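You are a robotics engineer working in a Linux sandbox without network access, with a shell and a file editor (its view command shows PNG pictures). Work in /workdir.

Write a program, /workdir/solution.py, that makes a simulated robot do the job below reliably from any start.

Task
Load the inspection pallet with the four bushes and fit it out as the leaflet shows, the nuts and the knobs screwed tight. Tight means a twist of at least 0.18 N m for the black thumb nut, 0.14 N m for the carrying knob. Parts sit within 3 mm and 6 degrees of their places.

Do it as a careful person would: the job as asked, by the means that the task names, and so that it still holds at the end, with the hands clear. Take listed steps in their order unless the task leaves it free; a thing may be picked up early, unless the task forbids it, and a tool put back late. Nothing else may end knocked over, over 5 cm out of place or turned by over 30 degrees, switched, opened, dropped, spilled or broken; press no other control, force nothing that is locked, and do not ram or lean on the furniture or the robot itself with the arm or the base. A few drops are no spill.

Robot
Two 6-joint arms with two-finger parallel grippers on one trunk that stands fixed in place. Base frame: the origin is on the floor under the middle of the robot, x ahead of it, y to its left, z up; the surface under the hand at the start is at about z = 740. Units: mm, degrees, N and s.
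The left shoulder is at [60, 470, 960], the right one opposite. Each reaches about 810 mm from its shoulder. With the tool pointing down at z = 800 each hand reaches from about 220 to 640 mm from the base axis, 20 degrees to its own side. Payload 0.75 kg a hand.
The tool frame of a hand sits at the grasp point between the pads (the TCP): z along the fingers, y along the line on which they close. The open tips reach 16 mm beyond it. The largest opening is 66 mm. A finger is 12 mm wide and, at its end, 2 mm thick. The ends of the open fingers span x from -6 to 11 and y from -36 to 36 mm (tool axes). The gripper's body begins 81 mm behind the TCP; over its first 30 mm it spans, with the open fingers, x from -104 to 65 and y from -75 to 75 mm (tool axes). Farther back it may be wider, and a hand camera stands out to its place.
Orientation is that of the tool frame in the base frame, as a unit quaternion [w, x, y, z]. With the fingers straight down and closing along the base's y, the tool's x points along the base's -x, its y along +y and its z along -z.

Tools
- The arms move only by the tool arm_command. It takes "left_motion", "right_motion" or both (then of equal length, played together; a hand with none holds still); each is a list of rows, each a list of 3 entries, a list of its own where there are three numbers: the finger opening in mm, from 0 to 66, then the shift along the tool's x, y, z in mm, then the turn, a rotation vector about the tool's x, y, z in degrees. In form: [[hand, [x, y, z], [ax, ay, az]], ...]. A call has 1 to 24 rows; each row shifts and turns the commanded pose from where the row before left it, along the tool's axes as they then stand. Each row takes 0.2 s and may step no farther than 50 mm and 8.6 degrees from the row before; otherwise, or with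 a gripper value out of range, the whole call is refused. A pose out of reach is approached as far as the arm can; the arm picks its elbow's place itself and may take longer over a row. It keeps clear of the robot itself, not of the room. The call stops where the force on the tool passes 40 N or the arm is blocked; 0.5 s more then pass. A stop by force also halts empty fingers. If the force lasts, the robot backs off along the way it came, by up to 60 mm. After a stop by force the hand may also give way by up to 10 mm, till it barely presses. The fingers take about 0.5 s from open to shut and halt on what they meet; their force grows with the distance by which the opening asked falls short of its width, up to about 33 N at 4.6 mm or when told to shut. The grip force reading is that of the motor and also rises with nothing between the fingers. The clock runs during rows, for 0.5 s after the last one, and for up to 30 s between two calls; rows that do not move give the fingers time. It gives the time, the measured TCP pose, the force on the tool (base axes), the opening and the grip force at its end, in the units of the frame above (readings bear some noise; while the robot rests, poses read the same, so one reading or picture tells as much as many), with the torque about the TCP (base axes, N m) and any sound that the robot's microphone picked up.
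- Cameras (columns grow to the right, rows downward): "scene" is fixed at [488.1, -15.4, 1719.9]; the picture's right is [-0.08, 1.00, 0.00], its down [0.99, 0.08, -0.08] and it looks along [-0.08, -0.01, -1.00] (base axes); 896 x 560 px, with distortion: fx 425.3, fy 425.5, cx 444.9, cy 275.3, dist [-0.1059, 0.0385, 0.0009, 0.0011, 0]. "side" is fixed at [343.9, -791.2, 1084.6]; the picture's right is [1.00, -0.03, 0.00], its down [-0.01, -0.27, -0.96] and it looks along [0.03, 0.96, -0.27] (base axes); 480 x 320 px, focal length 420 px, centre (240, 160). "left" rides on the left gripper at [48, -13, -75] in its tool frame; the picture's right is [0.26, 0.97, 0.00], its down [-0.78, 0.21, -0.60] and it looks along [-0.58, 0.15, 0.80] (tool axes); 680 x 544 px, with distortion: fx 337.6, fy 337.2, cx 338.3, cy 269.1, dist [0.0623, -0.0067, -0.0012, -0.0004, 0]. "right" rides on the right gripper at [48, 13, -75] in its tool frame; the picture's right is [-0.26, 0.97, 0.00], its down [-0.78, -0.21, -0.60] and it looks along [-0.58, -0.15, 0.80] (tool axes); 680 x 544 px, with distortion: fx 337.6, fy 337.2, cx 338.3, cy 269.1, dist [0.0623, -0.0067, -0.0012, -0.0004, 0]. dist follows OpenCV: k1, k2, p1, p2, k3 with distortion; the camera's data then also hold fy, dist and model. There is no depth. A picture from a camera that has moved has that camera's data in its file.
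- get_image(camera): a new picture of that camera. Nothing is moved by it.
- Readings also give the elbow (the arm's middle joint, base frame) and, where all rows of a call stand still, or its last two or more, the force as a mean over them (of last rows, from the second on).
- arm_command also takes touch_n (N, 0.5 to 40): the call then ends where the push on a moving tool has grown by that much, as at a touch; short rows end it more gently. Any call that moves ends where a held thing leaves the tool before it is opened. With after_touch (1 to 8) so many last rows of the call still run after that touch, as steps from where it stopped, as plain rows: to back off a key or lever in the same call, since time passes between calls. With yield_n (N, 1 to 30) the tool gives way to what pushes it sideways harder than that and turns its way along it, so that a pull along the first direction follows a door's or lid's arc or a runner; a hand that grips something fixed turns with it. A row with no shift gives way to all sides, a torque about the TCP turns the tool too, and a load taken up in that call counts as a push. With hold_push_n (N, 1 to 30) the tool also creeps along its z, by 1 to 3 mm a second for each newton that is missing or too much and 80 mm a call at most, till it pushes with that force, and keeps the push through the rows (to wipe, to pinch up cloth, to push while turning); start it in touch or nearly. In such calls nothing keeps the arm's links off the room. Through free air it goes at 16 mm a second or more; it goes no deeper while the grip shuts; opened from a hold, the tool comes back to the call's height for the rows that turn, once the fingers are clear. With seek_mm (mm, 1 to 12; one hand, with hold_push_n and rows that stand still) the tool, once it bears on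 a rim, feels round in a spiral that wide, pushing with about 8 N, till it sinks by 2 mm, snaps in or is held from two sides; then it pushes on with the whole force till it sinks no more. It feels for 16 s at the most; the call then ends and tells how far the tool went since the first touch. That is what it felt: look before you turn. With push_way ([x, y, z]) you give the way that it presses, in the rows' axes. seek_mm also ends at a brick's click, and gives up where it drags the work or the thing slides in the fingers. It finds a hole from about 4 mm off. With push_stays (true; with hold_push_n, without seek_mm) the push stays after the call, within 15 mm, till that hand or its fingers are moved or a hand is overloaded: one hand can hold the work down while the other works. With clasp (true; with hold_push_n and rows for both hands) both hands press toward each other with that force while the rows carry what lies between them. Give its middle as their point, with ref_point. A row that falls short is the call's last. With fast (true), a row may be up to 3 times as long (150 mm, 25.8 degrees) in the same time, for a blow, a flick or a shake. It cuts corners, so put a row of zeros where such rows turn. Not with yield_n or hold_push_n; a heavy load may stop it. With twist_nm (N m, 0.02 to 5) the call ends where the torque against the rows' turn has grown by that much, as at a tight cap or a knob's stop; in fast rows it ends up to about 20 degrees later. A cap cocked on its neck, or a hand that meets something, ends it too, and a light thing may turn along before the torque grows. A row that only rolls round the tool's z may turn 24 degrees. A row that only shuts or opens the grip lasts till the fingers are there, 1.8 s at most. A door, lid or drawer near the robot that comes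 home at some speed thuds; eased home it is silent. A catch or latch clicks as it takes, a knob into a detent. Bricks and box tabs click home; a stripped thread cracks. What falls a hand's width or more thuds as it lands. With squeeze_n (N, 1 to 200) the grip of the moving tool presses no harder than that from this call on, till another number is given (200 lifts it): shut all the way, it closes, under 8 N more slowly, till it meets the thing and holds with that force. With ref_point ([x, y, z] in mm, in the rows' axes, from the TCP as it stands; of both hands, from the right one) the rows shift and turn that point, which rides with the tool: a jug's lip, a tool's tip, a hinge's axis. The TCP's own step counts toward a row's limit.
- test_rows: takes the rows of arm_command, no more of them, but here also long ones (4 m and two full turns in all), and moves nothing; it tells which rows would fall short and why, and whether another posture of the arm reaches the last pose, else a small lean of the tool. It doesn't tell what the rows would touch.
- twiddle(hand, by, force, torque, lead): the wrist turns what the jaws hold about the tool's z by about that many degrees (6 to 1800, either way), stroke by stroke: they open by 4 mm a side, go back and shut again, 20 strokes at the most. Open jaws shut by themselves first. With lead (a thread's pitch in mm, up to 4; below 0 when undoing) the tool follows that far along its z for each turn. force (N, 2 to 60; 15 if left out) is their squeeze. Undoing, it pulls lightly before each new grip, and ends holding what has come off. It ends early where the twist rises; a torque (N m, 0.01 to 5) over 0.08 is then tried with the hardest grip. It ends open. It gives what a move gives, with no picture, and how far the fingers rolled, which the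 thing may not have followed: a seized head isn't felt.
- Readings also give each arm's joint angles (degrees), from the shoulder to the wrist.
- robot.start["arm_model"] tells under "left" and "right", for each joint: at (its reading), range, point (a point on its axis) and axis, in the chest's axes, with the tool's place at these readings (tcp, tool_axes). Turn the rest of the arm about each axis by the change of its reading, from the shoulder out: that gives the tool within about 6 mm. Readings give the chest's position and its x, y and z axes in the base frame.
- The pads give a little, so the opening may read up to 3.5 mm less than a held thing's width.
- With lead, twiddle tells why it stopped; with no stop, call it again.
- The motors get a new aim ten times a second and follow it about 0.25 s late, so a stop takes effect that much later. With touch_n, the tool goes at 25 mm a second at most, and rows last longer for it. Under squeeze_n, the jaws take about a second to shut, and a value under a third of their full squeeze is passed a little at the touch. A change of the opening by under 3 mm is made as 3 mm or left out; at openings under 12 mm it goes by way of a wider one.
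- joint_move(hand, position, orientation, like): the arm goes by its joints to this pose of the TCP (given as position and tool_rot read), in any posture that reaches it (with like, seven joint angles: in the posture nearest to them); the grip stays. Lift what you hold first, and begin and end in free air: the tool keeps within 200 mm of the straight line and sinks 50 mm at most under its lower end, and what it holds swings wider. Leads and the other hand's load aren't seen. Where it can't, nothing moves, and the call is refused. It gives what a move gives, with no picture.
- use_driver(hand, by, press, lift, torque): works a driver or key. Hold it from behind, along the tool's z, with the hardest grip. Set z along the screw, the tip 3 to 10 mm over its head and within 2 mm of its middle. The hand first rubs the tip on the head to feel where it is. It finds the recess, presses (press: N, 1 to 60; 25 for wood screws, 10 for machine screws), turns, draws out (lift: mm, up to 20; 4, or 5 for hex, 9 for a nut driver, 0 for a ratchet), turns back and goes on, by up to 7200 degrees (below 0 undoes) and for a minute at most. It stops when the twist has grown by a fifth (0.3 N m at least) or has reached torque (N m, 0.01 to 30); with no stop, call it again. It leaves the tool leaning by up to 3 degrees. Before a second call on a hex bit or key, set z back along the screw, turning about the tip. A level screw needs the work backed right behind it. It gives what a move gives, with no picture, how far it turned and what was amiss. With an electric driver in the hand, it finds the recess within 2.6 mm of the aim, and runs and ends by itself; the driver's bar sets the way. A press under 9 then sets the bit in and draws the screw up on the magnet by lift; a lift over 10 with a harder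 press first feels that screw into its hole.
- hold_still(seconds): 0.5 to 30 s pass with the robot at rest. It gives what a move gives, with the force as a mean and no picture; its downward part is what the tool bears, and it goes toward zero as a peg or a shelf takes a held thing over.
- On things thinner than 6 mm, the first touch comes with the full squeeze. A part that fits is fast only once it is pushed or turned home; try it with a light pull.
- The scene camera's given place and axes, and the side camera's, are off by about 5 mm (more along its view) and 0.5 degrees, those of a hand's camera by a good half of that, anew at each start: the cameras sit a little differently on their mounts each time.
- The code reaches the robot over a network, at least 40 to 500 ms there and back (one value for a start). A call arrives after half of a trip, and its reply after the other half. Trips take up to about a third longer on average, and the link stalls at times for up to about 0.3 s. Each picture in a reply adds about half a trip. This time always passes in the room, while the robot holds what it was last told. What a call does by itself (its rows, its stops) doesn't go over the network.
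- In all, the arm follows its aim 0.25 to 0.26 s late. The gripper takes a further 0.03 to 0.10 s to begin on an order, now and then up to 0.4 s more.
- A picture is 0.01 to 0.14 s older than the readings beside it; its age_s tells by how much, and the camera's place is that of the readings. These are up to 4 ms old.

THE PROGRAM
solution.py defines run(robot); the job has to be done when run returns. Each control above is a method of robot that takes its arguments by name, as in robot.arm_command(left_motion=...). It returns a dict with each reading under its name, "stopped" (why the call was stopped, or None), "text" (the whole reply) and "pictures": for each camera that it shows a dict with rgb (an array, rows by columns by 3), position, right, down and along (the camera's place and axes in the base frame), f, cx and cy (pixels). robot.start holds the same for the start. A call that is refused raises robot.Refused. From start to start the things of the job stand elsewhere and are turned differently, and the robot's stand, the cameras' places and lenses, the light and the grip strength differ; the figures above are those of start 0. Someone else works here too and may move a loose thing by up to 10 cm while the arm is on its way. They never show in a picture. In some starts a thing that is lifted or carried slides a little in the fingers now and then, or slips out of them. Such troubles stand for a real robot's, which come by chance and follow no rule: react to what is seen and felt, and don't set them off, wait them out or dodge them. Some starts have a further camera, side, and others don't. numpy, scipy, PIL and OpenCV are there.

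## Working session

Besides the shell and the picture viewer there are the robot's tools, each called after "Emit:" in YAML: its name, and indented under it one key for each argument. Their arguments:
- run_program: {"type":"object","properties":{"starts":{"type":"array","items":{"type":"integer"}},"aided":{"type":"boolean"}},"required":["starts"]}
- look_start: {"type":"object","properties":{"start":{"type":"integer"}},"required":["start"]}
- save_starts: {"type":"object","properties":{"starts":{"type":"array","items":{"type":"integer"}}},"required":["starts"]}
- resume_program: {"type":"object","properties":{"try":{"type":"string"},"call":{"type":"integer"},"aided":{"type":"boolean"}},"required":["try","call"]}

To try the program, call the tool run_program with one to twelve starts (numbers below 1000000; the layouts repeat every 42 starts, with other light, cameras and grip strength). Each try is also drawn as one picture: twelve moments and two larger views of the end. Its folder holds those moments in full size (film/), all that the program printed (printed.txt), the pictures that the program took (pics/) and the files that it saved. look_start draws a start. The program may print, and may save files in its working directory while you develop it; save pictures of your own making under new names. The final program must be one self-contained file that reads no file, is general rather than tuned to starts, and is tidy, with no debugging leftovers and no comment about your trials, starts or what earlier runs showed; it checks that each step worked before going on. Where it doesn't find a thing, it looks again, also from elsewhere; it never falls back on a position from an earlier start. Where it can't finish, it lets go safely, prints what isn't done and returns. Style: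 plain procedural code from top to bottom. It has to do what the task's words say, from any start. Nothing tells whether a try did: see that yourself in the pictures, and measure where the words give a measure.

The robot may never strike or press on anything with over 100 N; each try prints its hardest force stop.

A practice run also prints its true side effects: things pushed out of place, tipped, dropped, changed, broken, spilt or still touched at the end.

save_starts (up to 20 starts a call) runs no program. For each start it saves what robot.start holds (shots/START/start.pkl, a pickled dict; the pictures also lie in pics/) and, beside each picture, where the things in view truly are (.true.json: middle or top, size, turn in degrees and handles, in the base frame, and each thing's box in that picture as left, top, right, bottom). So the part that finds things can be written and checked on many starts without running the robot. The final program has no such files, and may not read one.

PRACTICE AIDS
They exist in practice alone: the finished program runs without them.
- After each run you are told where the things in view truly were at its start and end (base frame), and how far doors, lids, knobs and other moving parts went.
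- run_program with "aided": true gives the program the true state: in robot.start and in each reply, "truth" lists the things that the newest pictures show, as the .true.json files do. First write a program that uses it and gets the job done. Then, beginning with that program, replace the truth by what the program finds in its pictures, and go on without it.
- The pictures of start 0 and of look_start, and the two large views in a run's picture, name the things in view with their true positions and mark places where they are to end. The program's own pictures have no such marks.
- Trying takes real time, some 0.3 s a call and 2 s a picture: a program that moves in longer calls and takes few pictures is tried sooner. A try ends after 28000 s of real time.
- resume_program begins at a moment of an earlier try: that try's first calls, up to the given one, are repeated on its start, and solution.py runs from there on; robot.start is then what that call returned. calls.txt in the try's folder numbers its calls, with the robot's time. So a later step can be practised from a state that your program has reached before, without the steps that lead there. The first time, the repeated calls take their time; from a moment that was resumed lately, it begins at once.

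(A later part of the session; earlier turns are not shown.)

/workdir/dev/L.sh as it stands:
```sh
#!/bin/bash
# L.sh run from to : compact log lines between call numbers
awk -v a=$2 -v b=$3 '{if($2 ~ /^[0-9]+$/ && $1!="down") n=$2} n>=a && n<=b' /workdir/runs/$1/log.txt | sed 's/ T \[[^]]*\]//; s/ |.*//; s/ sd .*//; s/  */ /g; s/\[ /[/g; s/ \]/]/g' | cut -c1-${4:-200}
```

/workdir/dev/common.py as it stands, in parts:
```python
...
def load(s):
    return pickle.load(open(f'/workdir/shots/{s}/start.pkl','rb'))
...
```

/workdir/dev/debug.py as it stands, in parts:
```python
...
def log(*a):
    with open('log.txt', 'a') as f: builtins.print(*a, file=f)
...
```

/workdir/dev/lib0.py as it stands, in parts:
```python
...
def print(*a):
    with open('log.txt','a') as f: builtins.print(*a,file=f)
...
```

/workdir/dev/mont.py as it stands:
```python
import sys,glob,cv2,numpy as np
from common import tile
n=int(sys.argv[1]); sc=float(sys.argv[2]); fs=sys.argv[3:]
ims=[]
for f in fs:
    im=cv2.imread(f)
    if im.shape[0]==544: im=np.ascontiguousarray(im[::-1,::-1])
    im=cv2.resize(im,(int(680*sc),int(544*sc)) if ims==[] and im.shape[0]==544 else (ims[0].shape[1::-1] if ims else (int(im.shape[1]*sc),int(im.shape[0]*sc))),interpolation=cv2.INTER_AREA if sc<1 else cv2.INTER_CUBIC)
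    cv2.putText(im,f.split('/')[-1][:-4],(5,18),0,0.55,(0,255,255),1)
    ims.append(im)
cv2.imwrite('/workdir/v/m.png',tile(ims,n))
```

Emit:
run_program:
  starts: [44,25,14,13,6,35]
  aided: true

```text
start 44: the program ran to its end; ended at 187 s after 111 calls; force stops 0; side effects: none; picture: runs/020_start44/film.png
truly, at the start (base frame, mm): inspection pallet middle [453.0, -228.0, 777.0], turned -88.0 degrees; blue mandrel middle [358.0, -396.0, 764.0], turned 90.0 degrees; turned bush middle [313.0, -208.0, 751.0], turned -64.0 degrees; blue mandrel middle [358.0, -450.0, 764.0], turned 90.0 degrees; turned bush middle [314.0, -119.0, 751.0], turned -17.0 degrees; blue mandrel middle [412.0, -396.0, 764.0], turned 90.0 degrees; turned bush middle [504.0, -64.0, 751.0], turned 93.0 degrees; blue mandrel middle [412.0, -450.0, 764.0], turned 90.0 degrees; turned bush middle [470.0, 23.0, 751.0], turned -118.0 degrees; datum ball middle [466.0, -396.0, 771.0], turned 90.0 degrees; datum ball middle [466.0, -450.0, 771.0], turned 90.0 degrees; datum ball middle [520.0, -396.0, 771.0], turned 90.0 degrees; bridge clamp middle [309.0, 30.0, 745.0], turned 60.0 degrees; bridge clamp middle [353.0, -41.0, 745.0], turned -139.0 degrees; black thumb nut middle [417.0, -56.0, 747.0], turned -21.0 degrees; carrying knob middle [373.0, -536.0, 760.0], turned -126.0 degrees
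truly, at the end (base frame, mm): inspection pallet middle [453.0, -228.0, 777.0], turned -88.0 degrees; blue mandrel middle [358.0, -396.0, 764.0], turned 90.0 degrees; turned bush middle [313.0, -208.0, 751.0], turned -64.0 degrees; blue mandrel middle [358.0, -450.0, 764.0], turned 90.0 degrees; turned bush middle [314.0, -119.0, 751.0], turned -17.0 degrees; blue mandrel middle [412.0, -396.0, 764.0], turned 90.0 degrees; turned bush middle [504.0, -64.0, 751.0], turned 93.0 degrees; blue mandrel middle [412.0, -450.0, 764.0], turned 90.0 degrees; turned bush middle [470.0, 23.0, 751.0], turned -118.0 degrees; datum ball middle [466.0, -396.0, 771.0], turned 90.0 degrees; datum ball middle [466.0, -450.0, 771.0], turned 90.0 degrees; datum ball middle [520.0, -396.0, 771.0], turned 90.0 degrees; bridge clamp middle [309.0, 30.0, 745.0], turned 60.0 degrees; bridge clamp middle [353.0, -41.0, 745.0], turned -139.0 degrees; black thumb nut middle [417.0, -56.0, 747.0], turned -21.0 degrees; carrying knob middle [356.0, -598.0, 752.0], turned -162.0 degrees
the knob is not where it was
the knob is not where it was
the knob is not where it was
the knob is not where it was
the knob is not where it was
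the knob is not where it was

start 25: the program ran to its end; ended at 472 s after 243 calls; force stops 0; side effects: none; picture: runs/020_start25/film.png
truly, at the start (base frame, mm): inspection pallet middle [459.0, -15.0, 777.0], turned -90.0 degrees; blue mandrel middle [345.0, -177.0, 764.0], turned 86.0 degrees; turned bush middle [291.0, 127.0, 751.0], turned -137.0 degrees; blue mandrel middle [341.0, -231.0, 764.0], turned 86.0 degrees; turned bush middle [424.0, 174.0, 751.0], turned 113.0 degrees; blue mandrel middle [398.0, -181.0, 764.0], turned 86.0 degrees; turned bush middle [708.0, 228.0, 751.0], turned -74.0 degrees; blue mandrel middle [395.0, -235.0, 764.0], turned 86.0 degrees; turned bush middle [502.0, 188.0, 751.0], turned 164.0 degrees; datum ball middle [452.0, -185.0, 771.0], turned 86.0 degrees; datum ball middle [449.0, -238.0, 771.0], turned 86.0 degrees; datum ball middle [506.0, -188.0, 771.0], turned 86.0 degrees; bridge clamp middle [572.0, 100.0, 745.0], turned -172.0 degrees; bridge clamp middle [347.0, 16.0, 745.0], turned -75.0 degrees; black thumb nut middle [288.0, -108.0, 747.0], turned -87.0 degrees; carrying knob middle [355.0, -326.0, 760.0], turned 10.0 degrees
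truly, at the end (base frame, mm): inspection pallet middle [452.0, -14.0, 777.0], turned -94.0 degrees; blue mandrel middle [345.0, -177.0, 764.0], turned 86.0 degrees; turned bush middle [291.0, 127.0, 751.0], turned -137.0 degrees; blue mandrel middle [341.0, -231.0, 764.0], turned 86.0 degrees; turned bush middle [424.0, 174.0, 751.0], turned 113.0 degrees; blue mandrel middle [398.0, -181.0, 764.0], turned 86.0 degrees; turned bush middle [708.0, 228.0, 751.0], turned -74.0 degrees; blue mandrel middle [395.0, -235.0, 764.0], turned 86.0 degrees; turned bush middle [502.0, 188.0, 751.0], turned 164.0 degrees; datum ball middle [452.0, -185.0, 771.0], turned 86.0 degrees; datum ball middle [449.0, -238.0, 771.0], turned 86.0 degrees; datum ball middle [506.0, -188.0, 771.0], turned 86.0 degrees; bridge clamp middle [572.0, 100.0, 745.0], turned -172.0 degrees; bridge clamp middle [347.0, 16.0, 745.0], turned -75.0 degrees; black thumb nut middle [288.0, -108.0, 747.0], turned -87.0 degrees; carrying knob middle [444.0, -115.0, 781.0], turned 52.0 degrees
the knob is not where it was
the knob is not where it was
the knob is not where it was
the knob is not where it was
the knob is not where it was
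the knob is not where it was

start 14: the program ran to its end; ended at 637 s after 313 calls; force stops 0; side effects: ip bush2 is still touched; picture: runs/020_start14/film.png
truly, at the start (base frame, mm): inspection pallet middle [462.0, 78.0, 777.0], turned -84.0 degrees; blue mandrel middle [358.0, -96.0, 764.0], turned 90.0 degrees; turned bush middle [320.0, 315.0, 751.0], turned -111.0 degrees; blue mandrel middle [358.0, -150.0, 764.0], turned 90.0 degrees; turned bush middle [484.0, 315.0, 751.0], turned -94.0 degrees; blue mandrel middle [412.0, -96.0, 764.0], turned 90.0 degrees; turned bush middle [455.0, 247.0, 751.0], turned 16.0 degrees; blue mandrel middle [412.0, -150.0, 764.0], turned 90.0 degrees; turned bush middle [561.0, 298.0, 751.0], turned 179.0 degrees; datum ball middle [466.0, -96.0, 771.0], turned 90.0 degrees; datum ball middle [466.0, -150.0, 771.0], turned 90.0 degrees; datum ball middle [520.0, -96.0, 771.0], turned 90.0 degrees; bridge clamp middle [303.0, -68.0, 745.0], turned 4.0 degrees; bridge clamp middle [301.0, 222.0, 745.0], turned -60.0 degrees; black thumb nut middle [277.0, 90.0, 747.0], turned -112.0 degrees; carrying knob middle [358.0, -222.0, 760.0], turned 50.0 degrees
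truly, at the end (base frame, mm): inspection pallet middle [432.0, 56.0, 777.0], turned -102.0 degrees; blue mandrel middle [358.0, -96.0, 764.0], turned 90.0 degrees; turned bush middle [320.0, 315.0, 751.0], turned -111.0 degrees; blue mandrel middle [358.0, -150.0, 764.0], turned 90.0 degrees; turned bush middle [484.0, 315.0, 751.0], turned -94.0 degrees; blue mandrel middle [412.0, -96.0, 764.0], turned 90.0 degrees; turned bush middle [445.0, 247.0, 751.0], turned 15.0 degrees; blue mandrel middle [412.0, -150.0, 764.0], turned 90.0 degrees; turned bush middle [561.0, 298.0, 751.0], turned 179.0 degrees; datum ball middle [466.0, -96.0, 771.0], turned 90.0 degrees; datum ball middle [466.0, -150.0, 771.0], turned 90.0 degrees; datum ball middle [520.0, -96.0, 771.0], turned 90.0 degrees; bridge clamp middle [303.0, -68.0, 745.0], turned 4.0 degrees; bridge clamp middle [301.0, 222.0, 745.0], turned -60.0 degrees; black thumb nut middle [277.0, 90.0, 747.0], turned -112.0 degrees; carrying knob middle [412.0, -43.0, 781.0], turned 2.0 degrees
the knob is not where it was
the knob is not where it was
the knob is not where it was
the knob is not where it was
the knob is not where it was
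the knob is not where it was

start 13: the program ran to its end; ended at 1532 s after 469 calls; force stops 0; side effects: none; picture: runs/020_start13/film.png
truly, at the start (base frame, mm): inspection pallet middle [496.0, -84.0, 777.0], turned -86.0 degrees; blue mandrel middle [381.0, -252.0, 764.0], turned 85.0 degrees; turned bush middle [532.0, 136.0, 751.0], turned -83.0 degrees; blue mandrel middle [376.0, -305.0, 764.0], turned 85.0 degrees; turned bush middle [324.0, -31.0, 751.0], turned 164.0 degrees; blue mandrel middle [435.0, -256.0, 764.0], turned 85.0 degrees; turned bush middle [320.0, 92.0, 751.0], turned -39.0 degrees; blue mandrel middle [430.0, -310.0, 764.0], turned 85.0 degrees; turned bush middle [394.0, 111.0, 751.0], turned 82.0 degrees; datum ball middle [488.0, -260.0, 771.0], turned 85.0 degrees; datum ball middle [484.0, -314.0, 771.0], turned 85.0 degrees; datum ball middle [542.0, -264.0, 771.0], turned 85.0 degrees; bridge clamp middle [462.0, 87.0, 745.0], turned 40.0 degrees; bridge clamp middle [275.0, -174.0, 745.0], turned -129.0 degrees; black thumb nut middle [414.0, -423.0, 747.0], turned -119.0 degrees; carrying knob middle [291.0, -98.0, 760.0], turned 162.0 degrees
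truly, at the end (base frame, mm): inspection pallet middle [490.0, -86.0, 777.0], turned -90.0 degrees; blue mandrel middle [381.0, -252.0, 764.0], turned 85.0 degrees; turned bush middle [532.0, 136.0, 751.0], turned -83.0 degrees; blue mandrel middle [376.0, -305.0, 764.0], turned 85.0 degrees; turned bush middle [324.0, -31.0, 751.0], turned 164.0 degrees; blue mandrel middle [435.0, -256.0, 764.0], turned 85.0 degrees; turned bush middle [320.0, 92.0, 751.0], turned -39.0 degrees; blue mandrel middle [430.0, -310.0, 764.0], turned 85.0 degrees; turned bush middle [394.0, 111.0, 751.0], turned 82.0 degrees; datum ball middle [488.0, -260.0, 771.0], turned 85.0 degrees; datum ball middle [484.0, -314.0, 771.0], turned 85.0 degrees; datum ball middle [542.0, -264.0, 771.0], turned 85.0 degrees; bridge clamp middle [462.0, 87.0, 745.0], turned 40.0 degrees; bridge clamp middle [275.0, -174.0, 745.0], turned -129.0 degrees; black thumb nut middle [414.0, -423.0, 747.0], turned -119.0 degrees; carrying knob middle [490.0, -187.0, 781.0], turned 163.0 degrees
the knob is not where it was
the fingers did not close on the knob
the knob is not where it was
the knob is not where it was
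the knob is not where it was
the knob is not where it was

start 6: the program ran to its end; ended at 40 s after 22 calls; force stops 0; side effects: none; picture: runs/020_start6/film.png
truly, at the start (base frame, mm): inspection pallet middle [538.0, -84.0, 777.0], turned -92.0 degrees; blue mandrel middle [393.0, -272.0, 764.0], turned 97.0 degrees; turned bush middle [415.0, 72.0, 751.0], turned 133.0 degrees; blue mandrel middle [400.0, -326.0, 764.0], turned 97.0 degrees; turned bush middle [333.0, 146.0, 751.0], turned 168.0 degrees; blue mandrel middle [447.0, -265.0, 764.0], turned 97.0 degrees; turned bush middle [507.0, 97.0, 751.0], turned 74.0 degrees; blue mandrel middle [454.0, -319.0, 764.0], turned 97.0 degrees; turned bush middle [580.0, 179.0, 751.0], turned -68.0 degrees; datum ball middle [500.0, -258.0, 771.0], turned 97.0 degrees; datum ball middle [507.0, -312.0, 771.0], turned 97.0 degrees; datum ball middle [554.0, -251.0, 771.0], turned 97.0 degrees; bridge clamp middle [595.0, 107.0, 745.0], turned 27.0 degrees; bridge clamp middle [311.0, -118.0, 745.0], turned -2.0 degrees; black thumb nut middle [391.0, -413.0, 747.0], turned 174.0 degrees; carrying knob middle [314.0, -222.0, 760.0], turned -51.0 degrees
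truly, at the end (base frame, mm): inspection pallet middle [538.0, -84.0, 777.0], turned -92.0 degrees; blue mandrel middle [393.0, -272.0, 764.0], turned 97.0 degrees; turned bush middle [415.0, 72.0, 751.0], turned 133.0 degrees; blue mandrel middle [400.0, -326.0, 764.0], turned 97.0 degrees; turned bush middle [333.0, 146.0, 751.0], turned 168.0 degrees; blue mandrel middle [447.0, -265.0, 764.0], turned 97.0 degrees; turned bush middle [507.0, 97.0, 751.0], turned 74.0 degrees; blue mandrel middle [454.0, -319.0, 764.0], turned 97.0 degrees; turned bush middle [580.0, 179.0, 751.0], turned -68.0 degrees; datum ball middle [500.0, -258.0, 771.0], turned 97.0 degrees; datum ball middle [507.0, -312.0, 771.0], turned 97.0 degrees; datum ball middle [554.0, -251.0, 771.0], turned 97.0 degrees; bridge clamp middle [595.0, 107.0, 745.0], turned 27.0 degrees; bridge clamp middle [311.0, -118.0, 745.0], turned -2.0 degrees; black thumb nut middle [391.0, -413.0, 747.0], turned 174.0 degrees; carrying knob middle [314.0, -222.0, 760.0], turned -51.0 degrees
py", line 1334, in _
    job = old(robot)
  File "solution.py", line 1192, in begin
    use_arm(job, arm)
    ~~~~~~~^^^^^^^^^^
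  File "solution.py", line 997, in use_arm
    sight_pallet(job, arm)
    ~~~~~~~~~~~~^^^^^^^^^^
  File "solution.py", line 861, in sight_pallet
    raise Trouble(f"the {arm['name']} hand does not see the pallet")
<run_path>.Trouble: the left hand does not see the pallet

start 35: the program ran to its end; ended at 1090 s after 465 calls; force stops 0; side effects: ip ball1 is still touched; picture: runs/020_start35/film.png
truly, at the start (base frame, mm): inspection pallet middle [459.0, -215.0, 777.0], turned -90.0 degrees; blue mandrel middle [344.0, -411.0, 764.0], turned 89.0 degrees; turned bush middle [371.0, -18.0, 751.0], turned -64.0 degrees; blue mandrel middle [343.0, -465.0, 764.0], turned 89.0 degrees; turned bush middle [484.0, 14.0, 751.0], turned 64.0 degrees; blue mandrel middle [398.0, -412.0, 764.0], turned 89.0 degrees; turned bush middle [472.0, -59.0, 751.0], turned 7.0 degrees; blue mandrel middle [397.0, -466.0, 764.0], turned 89.0 degrees; turned bush middle [279.0, -38.0, 751.0], turned 4.0 degrees; datum ball middle [452.0, -413.0, 771.0], turned 89.0 degrees; datum ball middle [451.0, -467.0, 771.0], turned 89.0 degrees; datum ball middle [505.0, -414.0, 771.0], turned 89.0 degrees; bridge clamp middle [316.0, -118.0, 745.0], turned 68.0 degrees; bridge clamp middle [558.0, -49.0, 745.0], turned 173.0 degrees; black thumb nut middle [349.0, -323.0, 747.0], turned -102.0 degrees; carrying knob middle [351.0, -273.0, 760.0], turned -92.0 degrees
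truly, at the end (base frame, mm): inspection pallet middle [454.0, -218.0, 777.0], turned -90.0 degrees; blue mandrel middle [343.0, -411.0, 764.0], turned 89.0 degrees; turned bush middle [371.0, -18.0, 751.0], turned -64.0 degrees; blue mandrel middle [342.0, -465.0, 764.0], turned 89.0 degrees; turned bush middle [484.0, 14.0, 751.0], turned 64.0 degrees; blue mandrel middle [397.0, -412.0, 764.0], turned 89.0 degrees; turned bush middle [472.0, -59.0, 751.0], turned 7.0 degrees; blue mandrel middle [396.0, -466.0, 764.0], turned 89.0 degrees; turned bush middle [279.0, -38.0, 751.0], turned 4.0 degrees; datum ball middle [451.0, -413.0, 771.0], turned 89.0 degrees; datum ball middle [259.0, -633.0, 947.0], turned 47.0 degrees; datum ball middle [403.0, -117.0, 772.0], turned 116.0 degrees; bridge clamp middle [316.0, -118.0, 745.0], turned 68.0 degrees; bridge clamp middle [558.0, -49.0, 745.0], turned 173.0 degrees; black thumb nut middle [349.0, -323.0, 747.0], turned -102.0 degrees; carrying knob middle [454.0, -319.0, 781.0], turned -76.0 degrees
the ball is not seen in the fingers
the ball is not seen in the fingers
the ball is not seen in the fingers
the ball is not seen in the fingers
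the ball is not seen in the fingers
the ball is not seen in the fingers
```

```bash
cd /workdir; cat > dev/N.sh <<'E'
grep -E "^S|!|Trace|Error|^END" /workdir/runs/$1/log.txt | grep -v "^SURVEY\|^STEP" | sed "s/ T \[[^]]*\]//; s/  */ /g; s/\.0,/,/g; s/\.0\]/]/g; s/\[ /[/g; s/ \]/]/g; s/\. / /g; s/\.\]/]/g; s/TRUE //" | cut -c1-${2:-170}
E
dev/N.sh 020_start35 | head -48; dev/L.sh 020_start44 17 32 150
```

```text
 ! 1 arm_command None ['left hand out of reach, approached as far as the arm can: row 9 (row 9: joint 5 at its end (1 is at the shoulder); short by 27.0 mm and 7.0 degree
 ! 6 arm_command None ['left hand out of reach, approached as far as the arm can: row 23 (row 23: the arm is stretched; short by 22.0 mm and 4.0 degrees)']
 ! 7 arm_command None ['left hand out of reach, approached as far as the arm can: row 1 (row 1: the arm is stretched; short by 24.0 mm and 4.0 degrees)']
 ! 9 arm_command None ['left hand out of reach, approached as far as the arm can: row 1 (row 1: the arm is stretched; short by 21.0 mm and 3.0 degrees)']
 ! 12 arm_command None ['left hand out of reach, approached as far as the arm can: row 13 (row 13: joint 2 at its end (1 is at the shoulder); short by 19.0 mm and 5.0 deg
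 ! 14 arm_command None ['left hand out of reach, approached as far as the arm can: row 7 (row 7: joint 6 at its end (1 is at the shoulder); short by 20.0 mm and 4.0 degre
 ! 16 arm_command None ['left hand out of reach, approached as far as the arm can: row 1 (row 1: joint 6 at its end (1 is at the shoulder); short by 27.0 mm and 8.0 degre
 ! 17 arm_command None ['left hand out of reach, approached as far as the arm can: row 1 (row 1: joint 6 at its end (1 is at the shoulder); short by 4.0 mm and 4.0 degree
 ! 18 arm_command None ['left hand out of reach, approached as far as the arm can: row 1 (row 1: joint 6 at its end (1 is at the shoulder); short by 17.0 mm and 6.0 degre
 ! 20 arm_command None ['left hand out of reach, approached as far as the arm can: row 1 (row 1: joint 6 at its end (1 is at the shoulder); short by 21.0 mm and 8.0 degre
 ! 21 arm_command None ['left hand out of reach, approached as far as the arm can: row 1 (row 1: joint 6 at its end (1 is at the shoulder); short by 14.0 mm and 3.0 degre
SPLAN 25 knob 28 right cost 2 lean 0 take -14 put 71 [463 -570 740] -> [-100 0 0] 0.2s
S put 54 knob [0 0 0] above 6.9 [158 -108 -21] yaw -2 tilt 0 pal 459 -215 -90
S first 56 174.66463325700008 F [1.1 0.6 3.9] g 26.3/33 [158 -108 -21] yaw -2 tilt 0 pal 459 -215 -90
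S pull 57 1.4675204026307256 F [-4.4 -4.6 -9] g 26.3/33 [156.1 -108 -21] yaw -3 tilt 0 pal 458 -215 -89
S strokes 0 295.0
S run 66 98 tw 0.06 above 7.3 F [7.2 6.6 2] g 26.3/33 [155.1 -107 -21] yaw -3 tilt 0 pal 457 -216 -89
S run 67 197 tw -0.03 above 7.3 F [1.9 1 0.5] g 26.3/34 [155.1 -107 -21] yaw -3 tilt 0 pal 457 -216 -89
S run 68 295 tw 0.06 above 7.3 F [2.1 1.2 0] g 26.3/33 [155.1 -107 -21] yaw -3 tilt 0 pal 457 -216 -89
S run 77 393 tw 0.03 above 6.7 F [2.5 3.1 -0.1] g 26.3/33 [155.1 -107 -21] yaw -3 tilt 0 pal 457 -216 -89
S run 78 492 tw 0.02 above 6.7 F [3 3 2] g 26.3/33 [155.1 -107 -21] yaw -3 tilt 0 pal 457 -216 -89
S run 79 590 tw 0.04 above 6.7 F [5.5 4.3 3.9] g 26.3/33 [155.1 -107 -21] yaw -3 tilt 0 pal 457 -216 -89
S run 86 688 tw 0.02 above 6.0 F [-2.7 -2.7 -0.2] g 26.3/33 [155.1 -107 -21] yaw -3 tilt 0 pal 457 -216 -89
S run 87 787 tw 0.01 above 6.0 F [-0.2 -1.1 -0.8] g 26.3/33 [155.1 -107 -21] yaw -3 tilt 0 pal 457 -216 -89
S run 88 885 tw 0.02 above 6.0 F [0.2 0 0] g 26.3/33 [155.1 -107 -21] yaw -3 tilt 0 pal 457 -216 -89
S run 96 983 tw 0.06 above 5.0 F [-1.1 -1.3 0] g 26.3/33 [155.1 -107 -21] yaw -3 tilt 0 pal 457 -216 -89
S run 97 1082 tw 0.05 above 5.0 F [5.1 4.6 2.4] g 26.3/33 [155.1 -107 -21] yaw -3 tilt 0 pal 457 -216 -89
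S run 98 1180 tw 0.01 above 5.0 F [1.5 2.1 2.3] g 26.3/33 [155.1 -107 -21] yaw -3 tilt 0 pal 457 -216 -89
S run 105 1278 tw 0.04 above 4.0 F [-3.9 -4 0.7] g 26.3/33 [154.1 -107 -21] yaw -3 tilt 0 pal 457 -217 -89
S run 106 1377 tw 0.02 above 4.0 F [0.1 0.3 -2] g 26.3/33 [154.1 -107 -21] yaw -3 tilt 0 pal 457 -217 -89
S run 107 1475 tw 0.01 above 4.0 F [-0.5 0.5 0.4] g 26.3/33 [154.1 -107 -21] yaw -3 tilt 0 pal 457 -217 -89
S run 114 1573 tw 0.06 above 3.0 F [-4.4 -3.4 -0.4] g 26.3/33 [154.1 -107 -21] yaw -3 tilt 0 pal 457 -217 -89
S run 115 1672 tw 0.05 above 3.0 F [3.6 3.8 3.3] g 26.3/34 [154.1 -107 -21] yaw -3 tilt 0 pal 457 -217 -89
S run 116 1770 tw 0.08 above 3.0 F [2.4 1.8 5] g 26.3/33 [154.1 -107 -21] yaw -3 tilt 0 pal 457 -217 -89
S run 124 1868 tw 0.06 above 2.0 F [1.5 0.4 -1.4] g 26.3/33 [154.1 -107 -21] yaw -3 tilt 0 pal 457 -217 -89
S run 125 1967 tw 0.04 above 2.0 F [2.8 3.4 3.5] g 26.3/33 [154.1 -107 -21] yaw -3 tilt 0 pal 457 -217 -89
S run 126 2065 tw 0.34 above 2.0 F [3.5 3.2 -0.4] g 26.3/33 [154.1 -107 -21] yaw -3 tilt 0 pal 457 -217 -89
S tight 138 [0.41 0.4 0.42] F [1.6 0.1 -0.3] g 26.3/33 [154.1 -107 -21] yaw -3 tilt 0 pal 457 -217 -89
S tight 141 [0.47 0.43 0.46] F [-4.4 -5 0.2] g 26.3/32 [154.1 -107 -21] yaw -3 tilt 0 pal 457 -217 -89
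S tight 144 [0.3 0.3 0.31] F [-4.5 -3.4 1.5] g 26.6/33 [154.1 -107 -21] yaw -3 tilt 0 pal 457 -217 -89
S tight 147 [0.18 0.16 0.15] F [-3.5 -3.7 -0.4] g 26.3/33 [154.1 -107 -21] yaw -3 tilt 0 pal 457 -217 -89
S tight 156 [0.46 0.41 0.43] F [-3.4 -4 -0.1] g 26.3/34 [154.1 -107 -21] yaw -3 tilt 0 pal 457 -217 -89
S tight 159 [0.46 0.45 0.48] F [-2.8 -3.5 0.2] g 26.3/33 [154.1 -107 -21] yaw -3 tilt 0 pal 457 -217 -89
S tight 162 [0.39 0.33 0.31] F [-5.2 -5.8 0.6] g 26.6/33 [154.1 -107 -21] yaw -3 tilt 0 pal 457 -217 -89
S tight 165 [0.29 0.23 0.21] F [0.5 -0.8 -0.4] g 26.3/33 [154.1 -107 -21] yaw -3 tilt 0 pal 457 -217 -89
S tight 174 [0.45 0.42 0.4] F [-4.1 -4.9 0.3] g 26.3/33 [154.1 -107 -21] yaw -3 tilt 0 pal 457 -217 -89
S tight 177 [0.43 0.43 0.4] F [0.6 -1.5 0.6] g 26.3/33 [154.1 -107 -21] yaw -3 tilt 0 pal 457 -217 -89
S tight 180 [0.3 0.31 0.28] F [-0.1 -1 2.6] g 26.6/33 [154.1 -107 -21] yaw -3 tilt 0 pal 457 -217 -89
 ! 17 arm_command None ['left hand out of reach, approached as far as the arm can: row 1 (row 1: joint 2 at its end (1 is at the shoulder); short by 2
 ! 18 arm_command None ['left hand out of reach, approached as far as the arm can: row 4 (row 4: joint 2 at its end (1 is at the shoulder); short by 4
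 ! 19 arm_command None ['left hand out of reach, approached as far as the arm can: row 10 (row 10: joint 2 at its end (1 is at the shoulder); short by
 ! 20 arm_command None ['left hand out of reach, approached as far as the arm can: row 3 (row 3: joint 2 at its end (1 is at the shoulder); short by 4
 ! 21 arm_command None ['left hand out of reach, approached as far as the arm can: row 1 (row 1: joint 2 at its end (1 is at the shoulder); short by 3
 ! 22 arm_command None ['left hand out of reach, approached as far as the arm can: row 21 (row 21: joint 2 at its end (1 is at the shoulder); short by
 push 25 l [257.8 648. 958.] miss [-255.69 498.24 -39.31] rot 129.7 F [-8.2 7.7 1.2] g 65.9/0
 go 26 r [427. -253.4 913.] miss [0.73 0.81 -2.11] rot 0.3 F [-2.8 -1.3 -1.6] g 65.9/0
 fit 27 track_pallet [-4.45 17.91 1.37 2.22 1.59 -0.02] hits 318 share 0.99
 pallet True moved [12. -0.1 -0.84 1.54 -2.26 0.02] point [26.39 -25.33 153.27]
 go 28 r [432.6 -252.1 878.] miss [0.23 0.3 -0.71] rot 0.2 F [1.2 0.8 -1.2] g 65.9/0
 fit 29 track_pallet [0.07 0.31 0.1 -0.05 -0.02 0.] hits 261 share 0.98
 pallet True moved [0.42 -0.05 -0.11 -0.02 0.05 -0.] point [13.15 -19.29 117.6]
STEP 29 knob sim 71 real 86
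SPLAN 29 knob 28 right cost 2 lean 0 take -14 put 60 [371. -548. 740.] -> [-100. 0. 0.] 0.2s
 ! 30 arm_command None ['left hand out of reach, approached as far as the arm can: row 1 (row 1: joint 2, 5 at its end (1 is at the shoulder); short b
 ! 31 arm_command None ['left hand out of reach, approached as far as the arm can: row 4 (row 4: joint 2 at its end (1 is at the shoulder); short by 9
 ! 32 arm_command None ['left hand out of reach, approached as far as the arm can: row 22 (row 22: joint 5 at its end (1 is at the shoulder); short by
```

```bash
cd /workdir; python3 - <<'E'
import sys; sys.path.insert(0,'/workdir/dev')
from common import *
for s in range(40):
    st=load(s)
    for h in ('left','right'):
        q=np.array(st[h+'_joint angles'])
        if abs(q[4])>10 or q[5]<20 or q[5]>110 or s==35: print(s,h,q,st[h+'_position'],st[h+'_tool_rot'])
E
grep -c "out of reach" runs/020*/log.txt; head -12 runs/020_start35/log.txt | cut -c1-330
```

```text
35 left [54.7 30.   0.  52.6  0.  98.5 54.4] [346.2, 66.0, 1029.2] [-0.005, 0.002, 1.0, 0.007]
35 right [39.3  1.8  0.  88.   0.1 91.1 39.2] [343.1, -238.0, 1059.7] [-0.006, -0.001, 1.0, -0.003]
runs/020_start13/log.txt:80
runs/020_start14/log.txt:56
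runs/020_start25/log.txt:37
runs/020_start35/log.txt:11
runs/020_start44/log.txt:64
runs/020_start6/log.txt:12
   fit 0 find_mount [ 5.85 -0.8  -1.16  0.25 -0.08 -0.11] hits 113 share 0.97 sd [0.15 0.22 0.17 0.11 0.12 0.07]
   fit 0 find_mount [-0.73 -0.08  2.27  0.18  0.03 -0.15] hits 112 share 0.97 sd [0.17 0.27 0.21 0.13 0.15 0.1 ]
   ! 1 arm_command None ['left hand out of reach, approached as far as the arm can: row 9 (row 9: joint 5 at its end (1 is at the shoulder); short by 27.0 mm and 7.0 degrees)']
  push 3 l [257.8 648.  958. ] miss [-169.45  107.32 -178.78] rot 91.6 F [ 2.4 -0.3  2.5] T [-0.03  0.01 -0.01] g 66.1/0 | [0.  0.8 0.  0.  0.  0. ] 0.90 [ 27. -21. 106. -34.  62.  74.] 23
  push 4 r [ 257.8 -648.   958. ] miss [ 1.45 -2.26  2.38] rot 0.8 F [ 0.6 -0.5 -2.3] T [-0.15 -0.08  0.02] g 66.1/0 | [0.  0.8 0.  0.  0.  0. ] 0.90 [-42. -14. 123.   1.  71.  -1.] 19
SURVEY 5 [ 461.2  -218.16  -90.  ] [('mandrel', [401.0, -413.0], 0.1), ('mandrel', [401.0, -467.0], 0.1), ('mandrel', [346.0, -466.0], 0.1), ('mandrel', [348.0, -412.0], 0.2), ('bush', [485.0, 10.0], 0.0), ('bush', [372.0, -23.0], 0.0), ('bush', [281.0, -43.0], 0.0), ('bush', [473.0, -63.0], 0.2), ('clamp', [559.0, -53.0], 0.0),
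   ! 6 arm_command None ['left hand out of reach, approached as far as the arm can: row 23 (row 23: the arm is stretched; short by 22.0 mm and 4.0 degrees)']
   ! 7 arm_command None ['left hand out of reach, approached as far as the arm can: row 1 (row 1: the arm is stretched; short by 24.0 mm and 4.0 degrees)']
  go 7 l [338.   -6.9 913. ] miss [ -21.82 -442.13 -268.75] rot 81.7 F [-3.7  2.8 -2. ] T [0.05 0.17 0.07] g 66.1/0 | [ 0.35  0.45  0.35 -0.35  0.35 -0.35] 1.25 [ -0.  30.  47. -47. 168. -28.] 25
   fit 8 track_pallet [ 0. -0. -0. -0.  0. -0.] hits 0 share 0.00 sd [25.52 18.52 25.22  2.07  2.23  2.38]
   fit 8 track_pallet [ 0. -0. -0.  0.  0.  0.] hits 0 share 0.00 sd [25.83 18.95 25.22  2.07  2.23  3.11]
   pallet False moved [ 0.  0. -0.  0. -0. -0.] point [-653.42 -101.36  420.75] | [0. 0. 0. 0. 0. 0. 0. 0. 0.] [ 461.2  -218.16  -90.  ]
```

```bash
cd /workdir; python3 - <<'E'
import sys; sys.path.insert(0,'/workdir/dev')
from common import *
st=load(35)
for h in ('left','right'):
    m=st['arm_model'][h]; print([(j['at'],j['axis']) for j in m['joints']])
E
dev/N.sh 020_start35 | sed -n '49,400p' | grep -v "S run" | sed 's/\[1.*//' | cut -c1-110; dev/N.sh 020_start13 | grep -v '!' | sed 's/ F \[/ [/; s/ tilt 0//' | awk '!/S run/ || NR%4==0' | cut -c1-110 | head -70
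```

```text
S tight 183 [0.19 0.18 0.18] F [-2.1 -2.3 4.4] g 26.3/33 
S done 186 knob [0.11 0.84 0.3] 
SPLAN 186 knob 28 right cost 2 lean 0 take 33 put 51 [354 -276 740] -> 
S put 212 knob [0 0 0] above 6.9 
S first 214 169.8237790115424 F 
S pull 215 1.2599658568834684 F [-1.4 1.4 -9.2] g 26.3/33 
S strokes 0 295.0
S tight 293 [0.29 0.28 0.3] F 
S tight 296 [0.37 0.31 0.3] F 
S tight 299 [0.47 0.49 0.46] F [-0.1 -2.1 -0.6] g 26.3/33 
S tight 302 [0.43 0.35 0.39] F [2.8 -0.3 0.9] g 26.3/33 
S tight 311 [0.33 0.3 0.27] F [2.7 1.2 0.6] g 26.3/33 
S tight 314 [0.32 0.38 0.32] F 
S tight 317 [0.38 0.41 0.4] F 
S tight 320 [0.38 0.32 0.35] F [-1.5 -1.5 3.2] g 26.3/33 
S tight 329 [0.33 0.33 0.29] F [-0.4 -0.7 -2.7] g 26.3/33 
S tight 332 [0.37 0.32 0.32] F [-3.4 -1.2 0.9] g 26.3/34 
S tight 335 [0.48 0.48 0.48] F [0.3 -0.2 0.2] g 26.3/33 
S tight 338 [0.44 0.46 0.41] F [-4 -0.9 -0.1] g 26.3/33 
S done 341 knob [-0.05 -0.96 0.35] 
SPLAN 341 ball 14 right cost 1 lean 0 take 7 put 35 [507 -416 760] -> [-100 -52 0] 0.5s
S put 377 ball [0 0 0] above 0.1 [0 1 0] yaw -154 tilt 0 pal 454 -218 -90
S done 381 ball [0.03 0.3 0.41] [-1 1 0] yaw -154 tilt 0 pal 454 -218 -90
SPLAN 381 ball 14 right cost 1 lean 0 take 0 put 38 [453 -470 760] -> [-100 52 0] 0.2s
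S TROUBLE 400 the ball is not seen in the fingers
S TROUBLE 411 the ball is not seen in the fingers
S TROUBLE 424 the ball is not seen in the fingers
S TROUBLE 435 the ball is not seen in the fingers
S TROUBLE 446 the ball is not seen in the fingers
S TROUBLE 457 the ball is not seen in the fingers
END 465 sim 1090 real 1615
SPLAN 23 knob 28 right cost 2 lean 0 take 59 put 64 [287 -93 740] -> [100 0 0] 0.3s
S put 47 knob [0 0 0] above 10.0 [-1.8 0.1 10] yaw -108 pal 496 -84 -86
S put 55 knob [0 0 0] above 7.2 [0.2 0 8] yaw -108 pal 496 -84 -86
S first 57 175.3386222785535 [3.2 2.5 7.3] g 26.2/32 [1.1 -0.3 7] yaw 78 pal 496 -84 -87
S pull 58 1.6441679172241948 [-4.8 -2.6 -9.9] g 26.2/32 [1.1 -1.3 8] yaw 78 pal 495 -84 -87
S strokes 0 295.0
S run 69 197 tw 0.05 above 7.2 [4.6 2.4 -0.4] g 26.2/32 [1.1 -0.3 6] yaw -118 pal 494 -84 -87
S run 79 590 tw 0.02 above 6.6 [5.2 2.4 2.6] g 26.2/32 [1.1 -0.3 5] yaw -150 pal 494 -84 -87
S run 98 983 tw 0.04 above 4.8 [4.5 1.9 0.9] g 26.5/31 [1.1 0.5 4] yaw -179 pal 494 -84 -88
S run 108 1377 tw -0.01 above 3.7 [5.8 3.3 3.1] g 26.5/32 [1 -0.5 2] yaw 150 pal 493 -85 -88
S run 119 1770 tw -0.03 above 2.7 [2.1 1.7 0.4] g 26.5/32 [1 1.2 1] yaw 115 pal 492 -85 -89
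S tight 140 [0.22 0.18 0.19] [-2.1 -1.7 -2.2] g 26.5/32 [1 0.2 0] yaw -107 pal 492 -85 -89
S tight 143 [0.44 0.42 0.39] [1.9 0.5 -0.5] g 26.2/32 [1 0.2 0] yaw -107 pal 492 -85 -89
S tight 146 [0.49 0.46 0.4] [-2 -3.4 0.4] g 26.2/32 [1 0.2 0] yaw -107 pal 492 -85 -89
S tight 149 [0.28 0.24 0.26] [-0.4 -0.5 0] g 26.5/32 [1 0.2 0] yaw -108 pal 492 -85 -89
S tight 158 [0.19 0.16 0.15] [-1.2 -1 0.4] g 26.5/32 [1 0.2 0] yaw -108 pal 491 -86 -89
S tight 161 [0.28 0.3 0.35] [-0.3 0 0.8] g 26.2/32 [1 -0.8 0] yaw -108 pal 491 -86 -89
S tight 164 [0.43 0.41 0.38] [-2.2 -1.8 -1] g 26.2/32 [1 -0.8 0] yaw -108 pal 491 -86 -89
S tight 167 [0.25 0.24 0.19] [-5.7 -4.2 -1.1] g 26.5/32 [1 1 0] yaw -107 pal 490 -86 -90
S tight 176 [0.28 0.27 0.22] [-3.1 -1.9 0.2] g 26.2/32 [1 1 0] yaw -107 pal 490 -86 -90
S tight 179 [0.39 0.36 0.34] [-3.6 -3.2 -0.1] g 26.2/32 [1 1 0] yaw -107 pal 490 -86 -90
S tight 182 [0.41 0.41 0.33] [-1.3 -2.3 0.2] g 26.5/32 [1 1 0] yaw -107 pal 490 -86 -90
S tight 185 [0.47 0.46 0.45] [-2.2 -2.1 -0.2] g 26.5/32 [1 0 0] yaw -108 pal 490 -86 -90
S done 188 knob [9.82 2.42 0] [1 0 0] yaw -107 pal 490 -86 -90
SPLAN 188 knob 28 left cost 16 lean 20 take 17 put -16 [281 176 740] -> [-100 0 0] 0.1s
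S TROUBLE 194 the knob is not where it was
SPLAN 196 knob 28 left cost 16 lean 20 take 17 put -17 [281 176 740] -> [-100 0 0] 0.1s
S TROUBLE 430 the fingers did not close on the knob
SPLAN 435 knob 28 left cost 16 lean 20 take 17 put -17 [281 176 740] -> [-100 0 0] 0.1s
S TROUBLE 438 the knob is not where it was
SPLAN 442 knob 28 left cost 16 lean 20 take 17 put -17 [281 176 740] -> [-100 0 0] 0.1s
S TROUBLE 446 the knob is not where it was
SPLAN 450 knob 28 left cost 16 lean 20 take 17 put -17 [281 176 740] -> [-100 0 0] 0.1s
S TROUBLE 454 the knob is not where it was
SPLAN 458 knob 28 left cost 16 lean 20 take 17 put -17 [281 176 740] -> [-100 0 0] 0.1s
S TROUBLE 462 the knob is not where it was
END 469 sim 1532 real 1891Traceback (most recent call last):
  File "<stdin>", line 5, in <module>
KeyError: 'joints'
```

```bash
cd /workdir; python3 - <<'E'
import sys; sys.path.insert(0,'/workdir/dev')
from common import *
st=load(35)
for h in ('left','right'):
    m=st['arm_model'][h]; print(np.round(m['at']),np.round(m['axis'],1).tolist())
E
dev/L.sh 020_start35 352 400 150 | grep -v "down\|pallet"; python3 dev/mont.py 3 0.7 $(ls runs/020_start35/o03[4-9]*.jpg runs/020_start35/o0400.jpg | sed -n '2,5p;8,9p')
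```

```text
[55. 30.  0. 53.  0. 98. 54.] [[0.0, 0.0, -1.0], [0.8, 0.6, 0.0], [0.0, 0.0, 0.0], [0.8, 0.6, 0.0], [-0.6, 0.8, -0.1], [0.8, 0.6, -0.0], [0.0, -0.0, 1.0]]
[39.  2.  0. 88.  0. 91. 39.] [[0.0, 0.0, 1.0], [-0.6, 0.8, 0.0], [0.0, 0.0, 0.0], [-0.6, 0.8, 0.0], [0.8, 0.6, 0.0], [-0.6, 0.8, 0.0], [-0.0, -0.0, -1.0]]
 go 352 r [509.5 -417. 767.] miss [-0.8 -1.41 -1.68] rot 0.1 F [-0.5 -0.4 -0.4] g 26.3/0
 go 353 r [509.5 -417. 767.] miss [-0.41 -1.3 -0.34] rot 0.2 F [4.1 1.1 -0.9] g 26.3/0
 go 354 r [509.5 -417. 767.] miss [-0.3 -0.89 -0.25] rot 0.1 F [3.3 0.6 -0.8] g 26.3/0
 grip 355 0 F [2.9 0.4 0.2] g 12.6/33
 go 356 r [509.1 -416.5 788.5] miss [0.42 0.26 1.83] rot 0.1 F [0.5 0.2 -2.] g 12.6/33
 go 357 r [508.7 -416.8 873.] miss [1.06 1.63 2.73] rot 0.4 F [-4.4 0. -1.3] g 12.6/33
 go 358 r [405.6 -120.8 811.4] miss [-6.59 8.09 -3.06] rot 1.1 F [1.5 1.9 -1.] g 12.6/33
 fit 359 track_held [0.61 0.03 0.15 -0.45 -0.46 0.] hits 34 share 0.72
 go 360 r [406. -120.5 771.] miss [-2.19 7.53 -0.41] rot 0.7 F [-1.3 -0.2 -0.5] g 12.6/33
 fit 361 track_held [-0.07 -0.01 0.09 0.67 -0.13 -0.] hits 36 share 0.84
 go 362 r [406. -120.5 766.] miss [-1.15 3.91 3.04] rot 0.6 F [0.6 -0.1 -2.2] g 12.6/33
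 go 363 r [406. -120.5 764.5] miss [-0.44 1.69 -0.14] rot 0.2 F [0.8 1. -0.3] g 12.6/34
 go 364 r [406. -120.5 764.5] miss [-0.89 1.59 -0.33] rot 0.2 F [2.7 2.2 -0.8] g 12.6/33
 go 365 r [406. -120.5 764.5] miss [-2.28 0.43 -0.37] rot 0.3 F [4.7 4.7 -0.9] g 12.6/33
 go 366 r [406. -120.5 764.5] miss [-1.56 -0.26 -0.29] rot 0.4 F [3.5 3.6 -0.6] g 12.6/33
 go 367 r [406. -120.5 764.5] miss [-0.81 0.51 -0.02] rot 0.1 F [0.8 3.5 -1.2] g 12.6/33
 go 368 r [406. -120.5 764.5] miss [-0.81 0.51 -0.12] rot 0.0 F [1.2 0.5 -1.5] g 12.6/33
 go 369 r [406. -120.5 764.5] miss [-0.81 0.5 -0.22] rot 0.1 F [1.6 1.4 -1.7] g 12.6/33
 fit 377 track_held [0.14 -0.03 -0.27 -0.57 1.37 0.02] hits 40 share 0.85
S put 377 ball [0. 0. 0.] above 0.1 TRUE [0. 1. 0.] yaw -154 tilt 0 pal 454 -218 -90
 push 378 r [406. -120.1 749.1] miss [0.01 -0.08 -0.41] rot 0.0 F [1.9 1. -1.6] g 12.6/33
 grip 379 26 F [1.2 1.9 -1.] g 25.5/0
 go 380 r [406.2 -119.9 817.1] miss [-1.4 -1. -3.65] rot 0.8 F [1.5 1.9 0.6] g 25.5/0
 fit 381 track_part [0.07 0.27 0.41 -0. 0.03 -0.] hits 84 share 1.00
S done 381 ball [0.03 0.3 0.41] TRUE [-1. 1. 0.] yaw -154 tilt 0 pal 454 -218 -90
STEP 381 ball sim 824 real 1206
SPLAN 381 ball 14 right cost 1 lean 0 take 0 put 38 [453. -470. 760.] -> [-100. 52. 0.] 0.2s
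 push 383 l [257.8 648. 958.] miss [25. 267.58 -42.63] rot 111.8 F [1. -0.9 -3.4] g 66.1/0
 go 384 r [407.5 -118.7 872.9] miss [1.1 1.48 -0.64] rot 0.1 F [-0.1 -0.4 0.3] g 39.5/0
 go 385 r [452.9 -469.8 848.] miss [-0.85 -9.2 4.37] rot 1.2 F [-0.4 -0.4 -1.] g 39.5/0
 fit 386 track_part [0.55 -0.75 -0.07 -0.1 0.04 -0.] hits 78 share 0.95
 go 387 r [453.4 -470.5 807.9] miss [-2.66 -7.39 -1.15] rot 0.6 F [0.4 1.5 0.3] g 25.5/0
 fit 388 track_part [0.02 0.24 -0.18 -0.12 0.09 -0.] hits 84 share 0.99
 go 389 r [453.4 -470.2 807.8] miss [-1.07 -4.41 -1.29] rot 0.2 F [-0.9 0.6 0.4] g 25.5/0
 go 390 r [453.5 -470.2 807.8] miss [-1.98 -2.92 -0.83] rot 0.3 F [-0.4 0.6 0.4] g 25.5/0
 go 391 r [453.5 -470.2 807.8] miss [-1.22 -1.82 -0.76] rot 0.2 F [-0.2 -0.6 0.3] g 25.5/0
 go 392 r [453.5 -470.2 769.8] miss [0.33 -1.81 -1.11] rot 0.4 F [2.1 0.3 -0.5] g 25.5/0
 go 393 r [453.4 -470.2 766.9] miss [0.97 -1.77 0.05] rot 0.3 F [1.1 0.5 -0.4] g 25.5/0
 go 394 r [453.5 -470.2 766.8] miss [0.51 -0.91 -0.] rot 0.4 F [2.3 0.6 -0.8] g 25.5/0
 grip 395 0 F [1.1 0. -0.8] g 12.6/33
 go 396 r [453.1 -469.9 788.8] miss [2.28 0.34 2.4] rot 0.5 F [-0.2 0. -1.2] g 12.6/33
 go 397 r [450.8 -470.2 873.] miss [2.08 0.92 4.89] rot 0.5 F [-0.5 1.1 -1.1] g 12.6/33
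 go 399 r [509.8 -120.9 812.] miss [-9.62 6.43 0.75] rot 1.2 F [-4. -3.7 -1.6] g 12.6/33
 fit 400 track_held [0.37 -0.37 0.17 -1.24 -0.26 0.03] hits 25 share 0.53
 fit 400 track_held [-0.16 -0.33 5.61 -2.74 13.04 0.68] hits 37 share 0.59
S TROUBLE 400 the ball is not seen in the fingers
```

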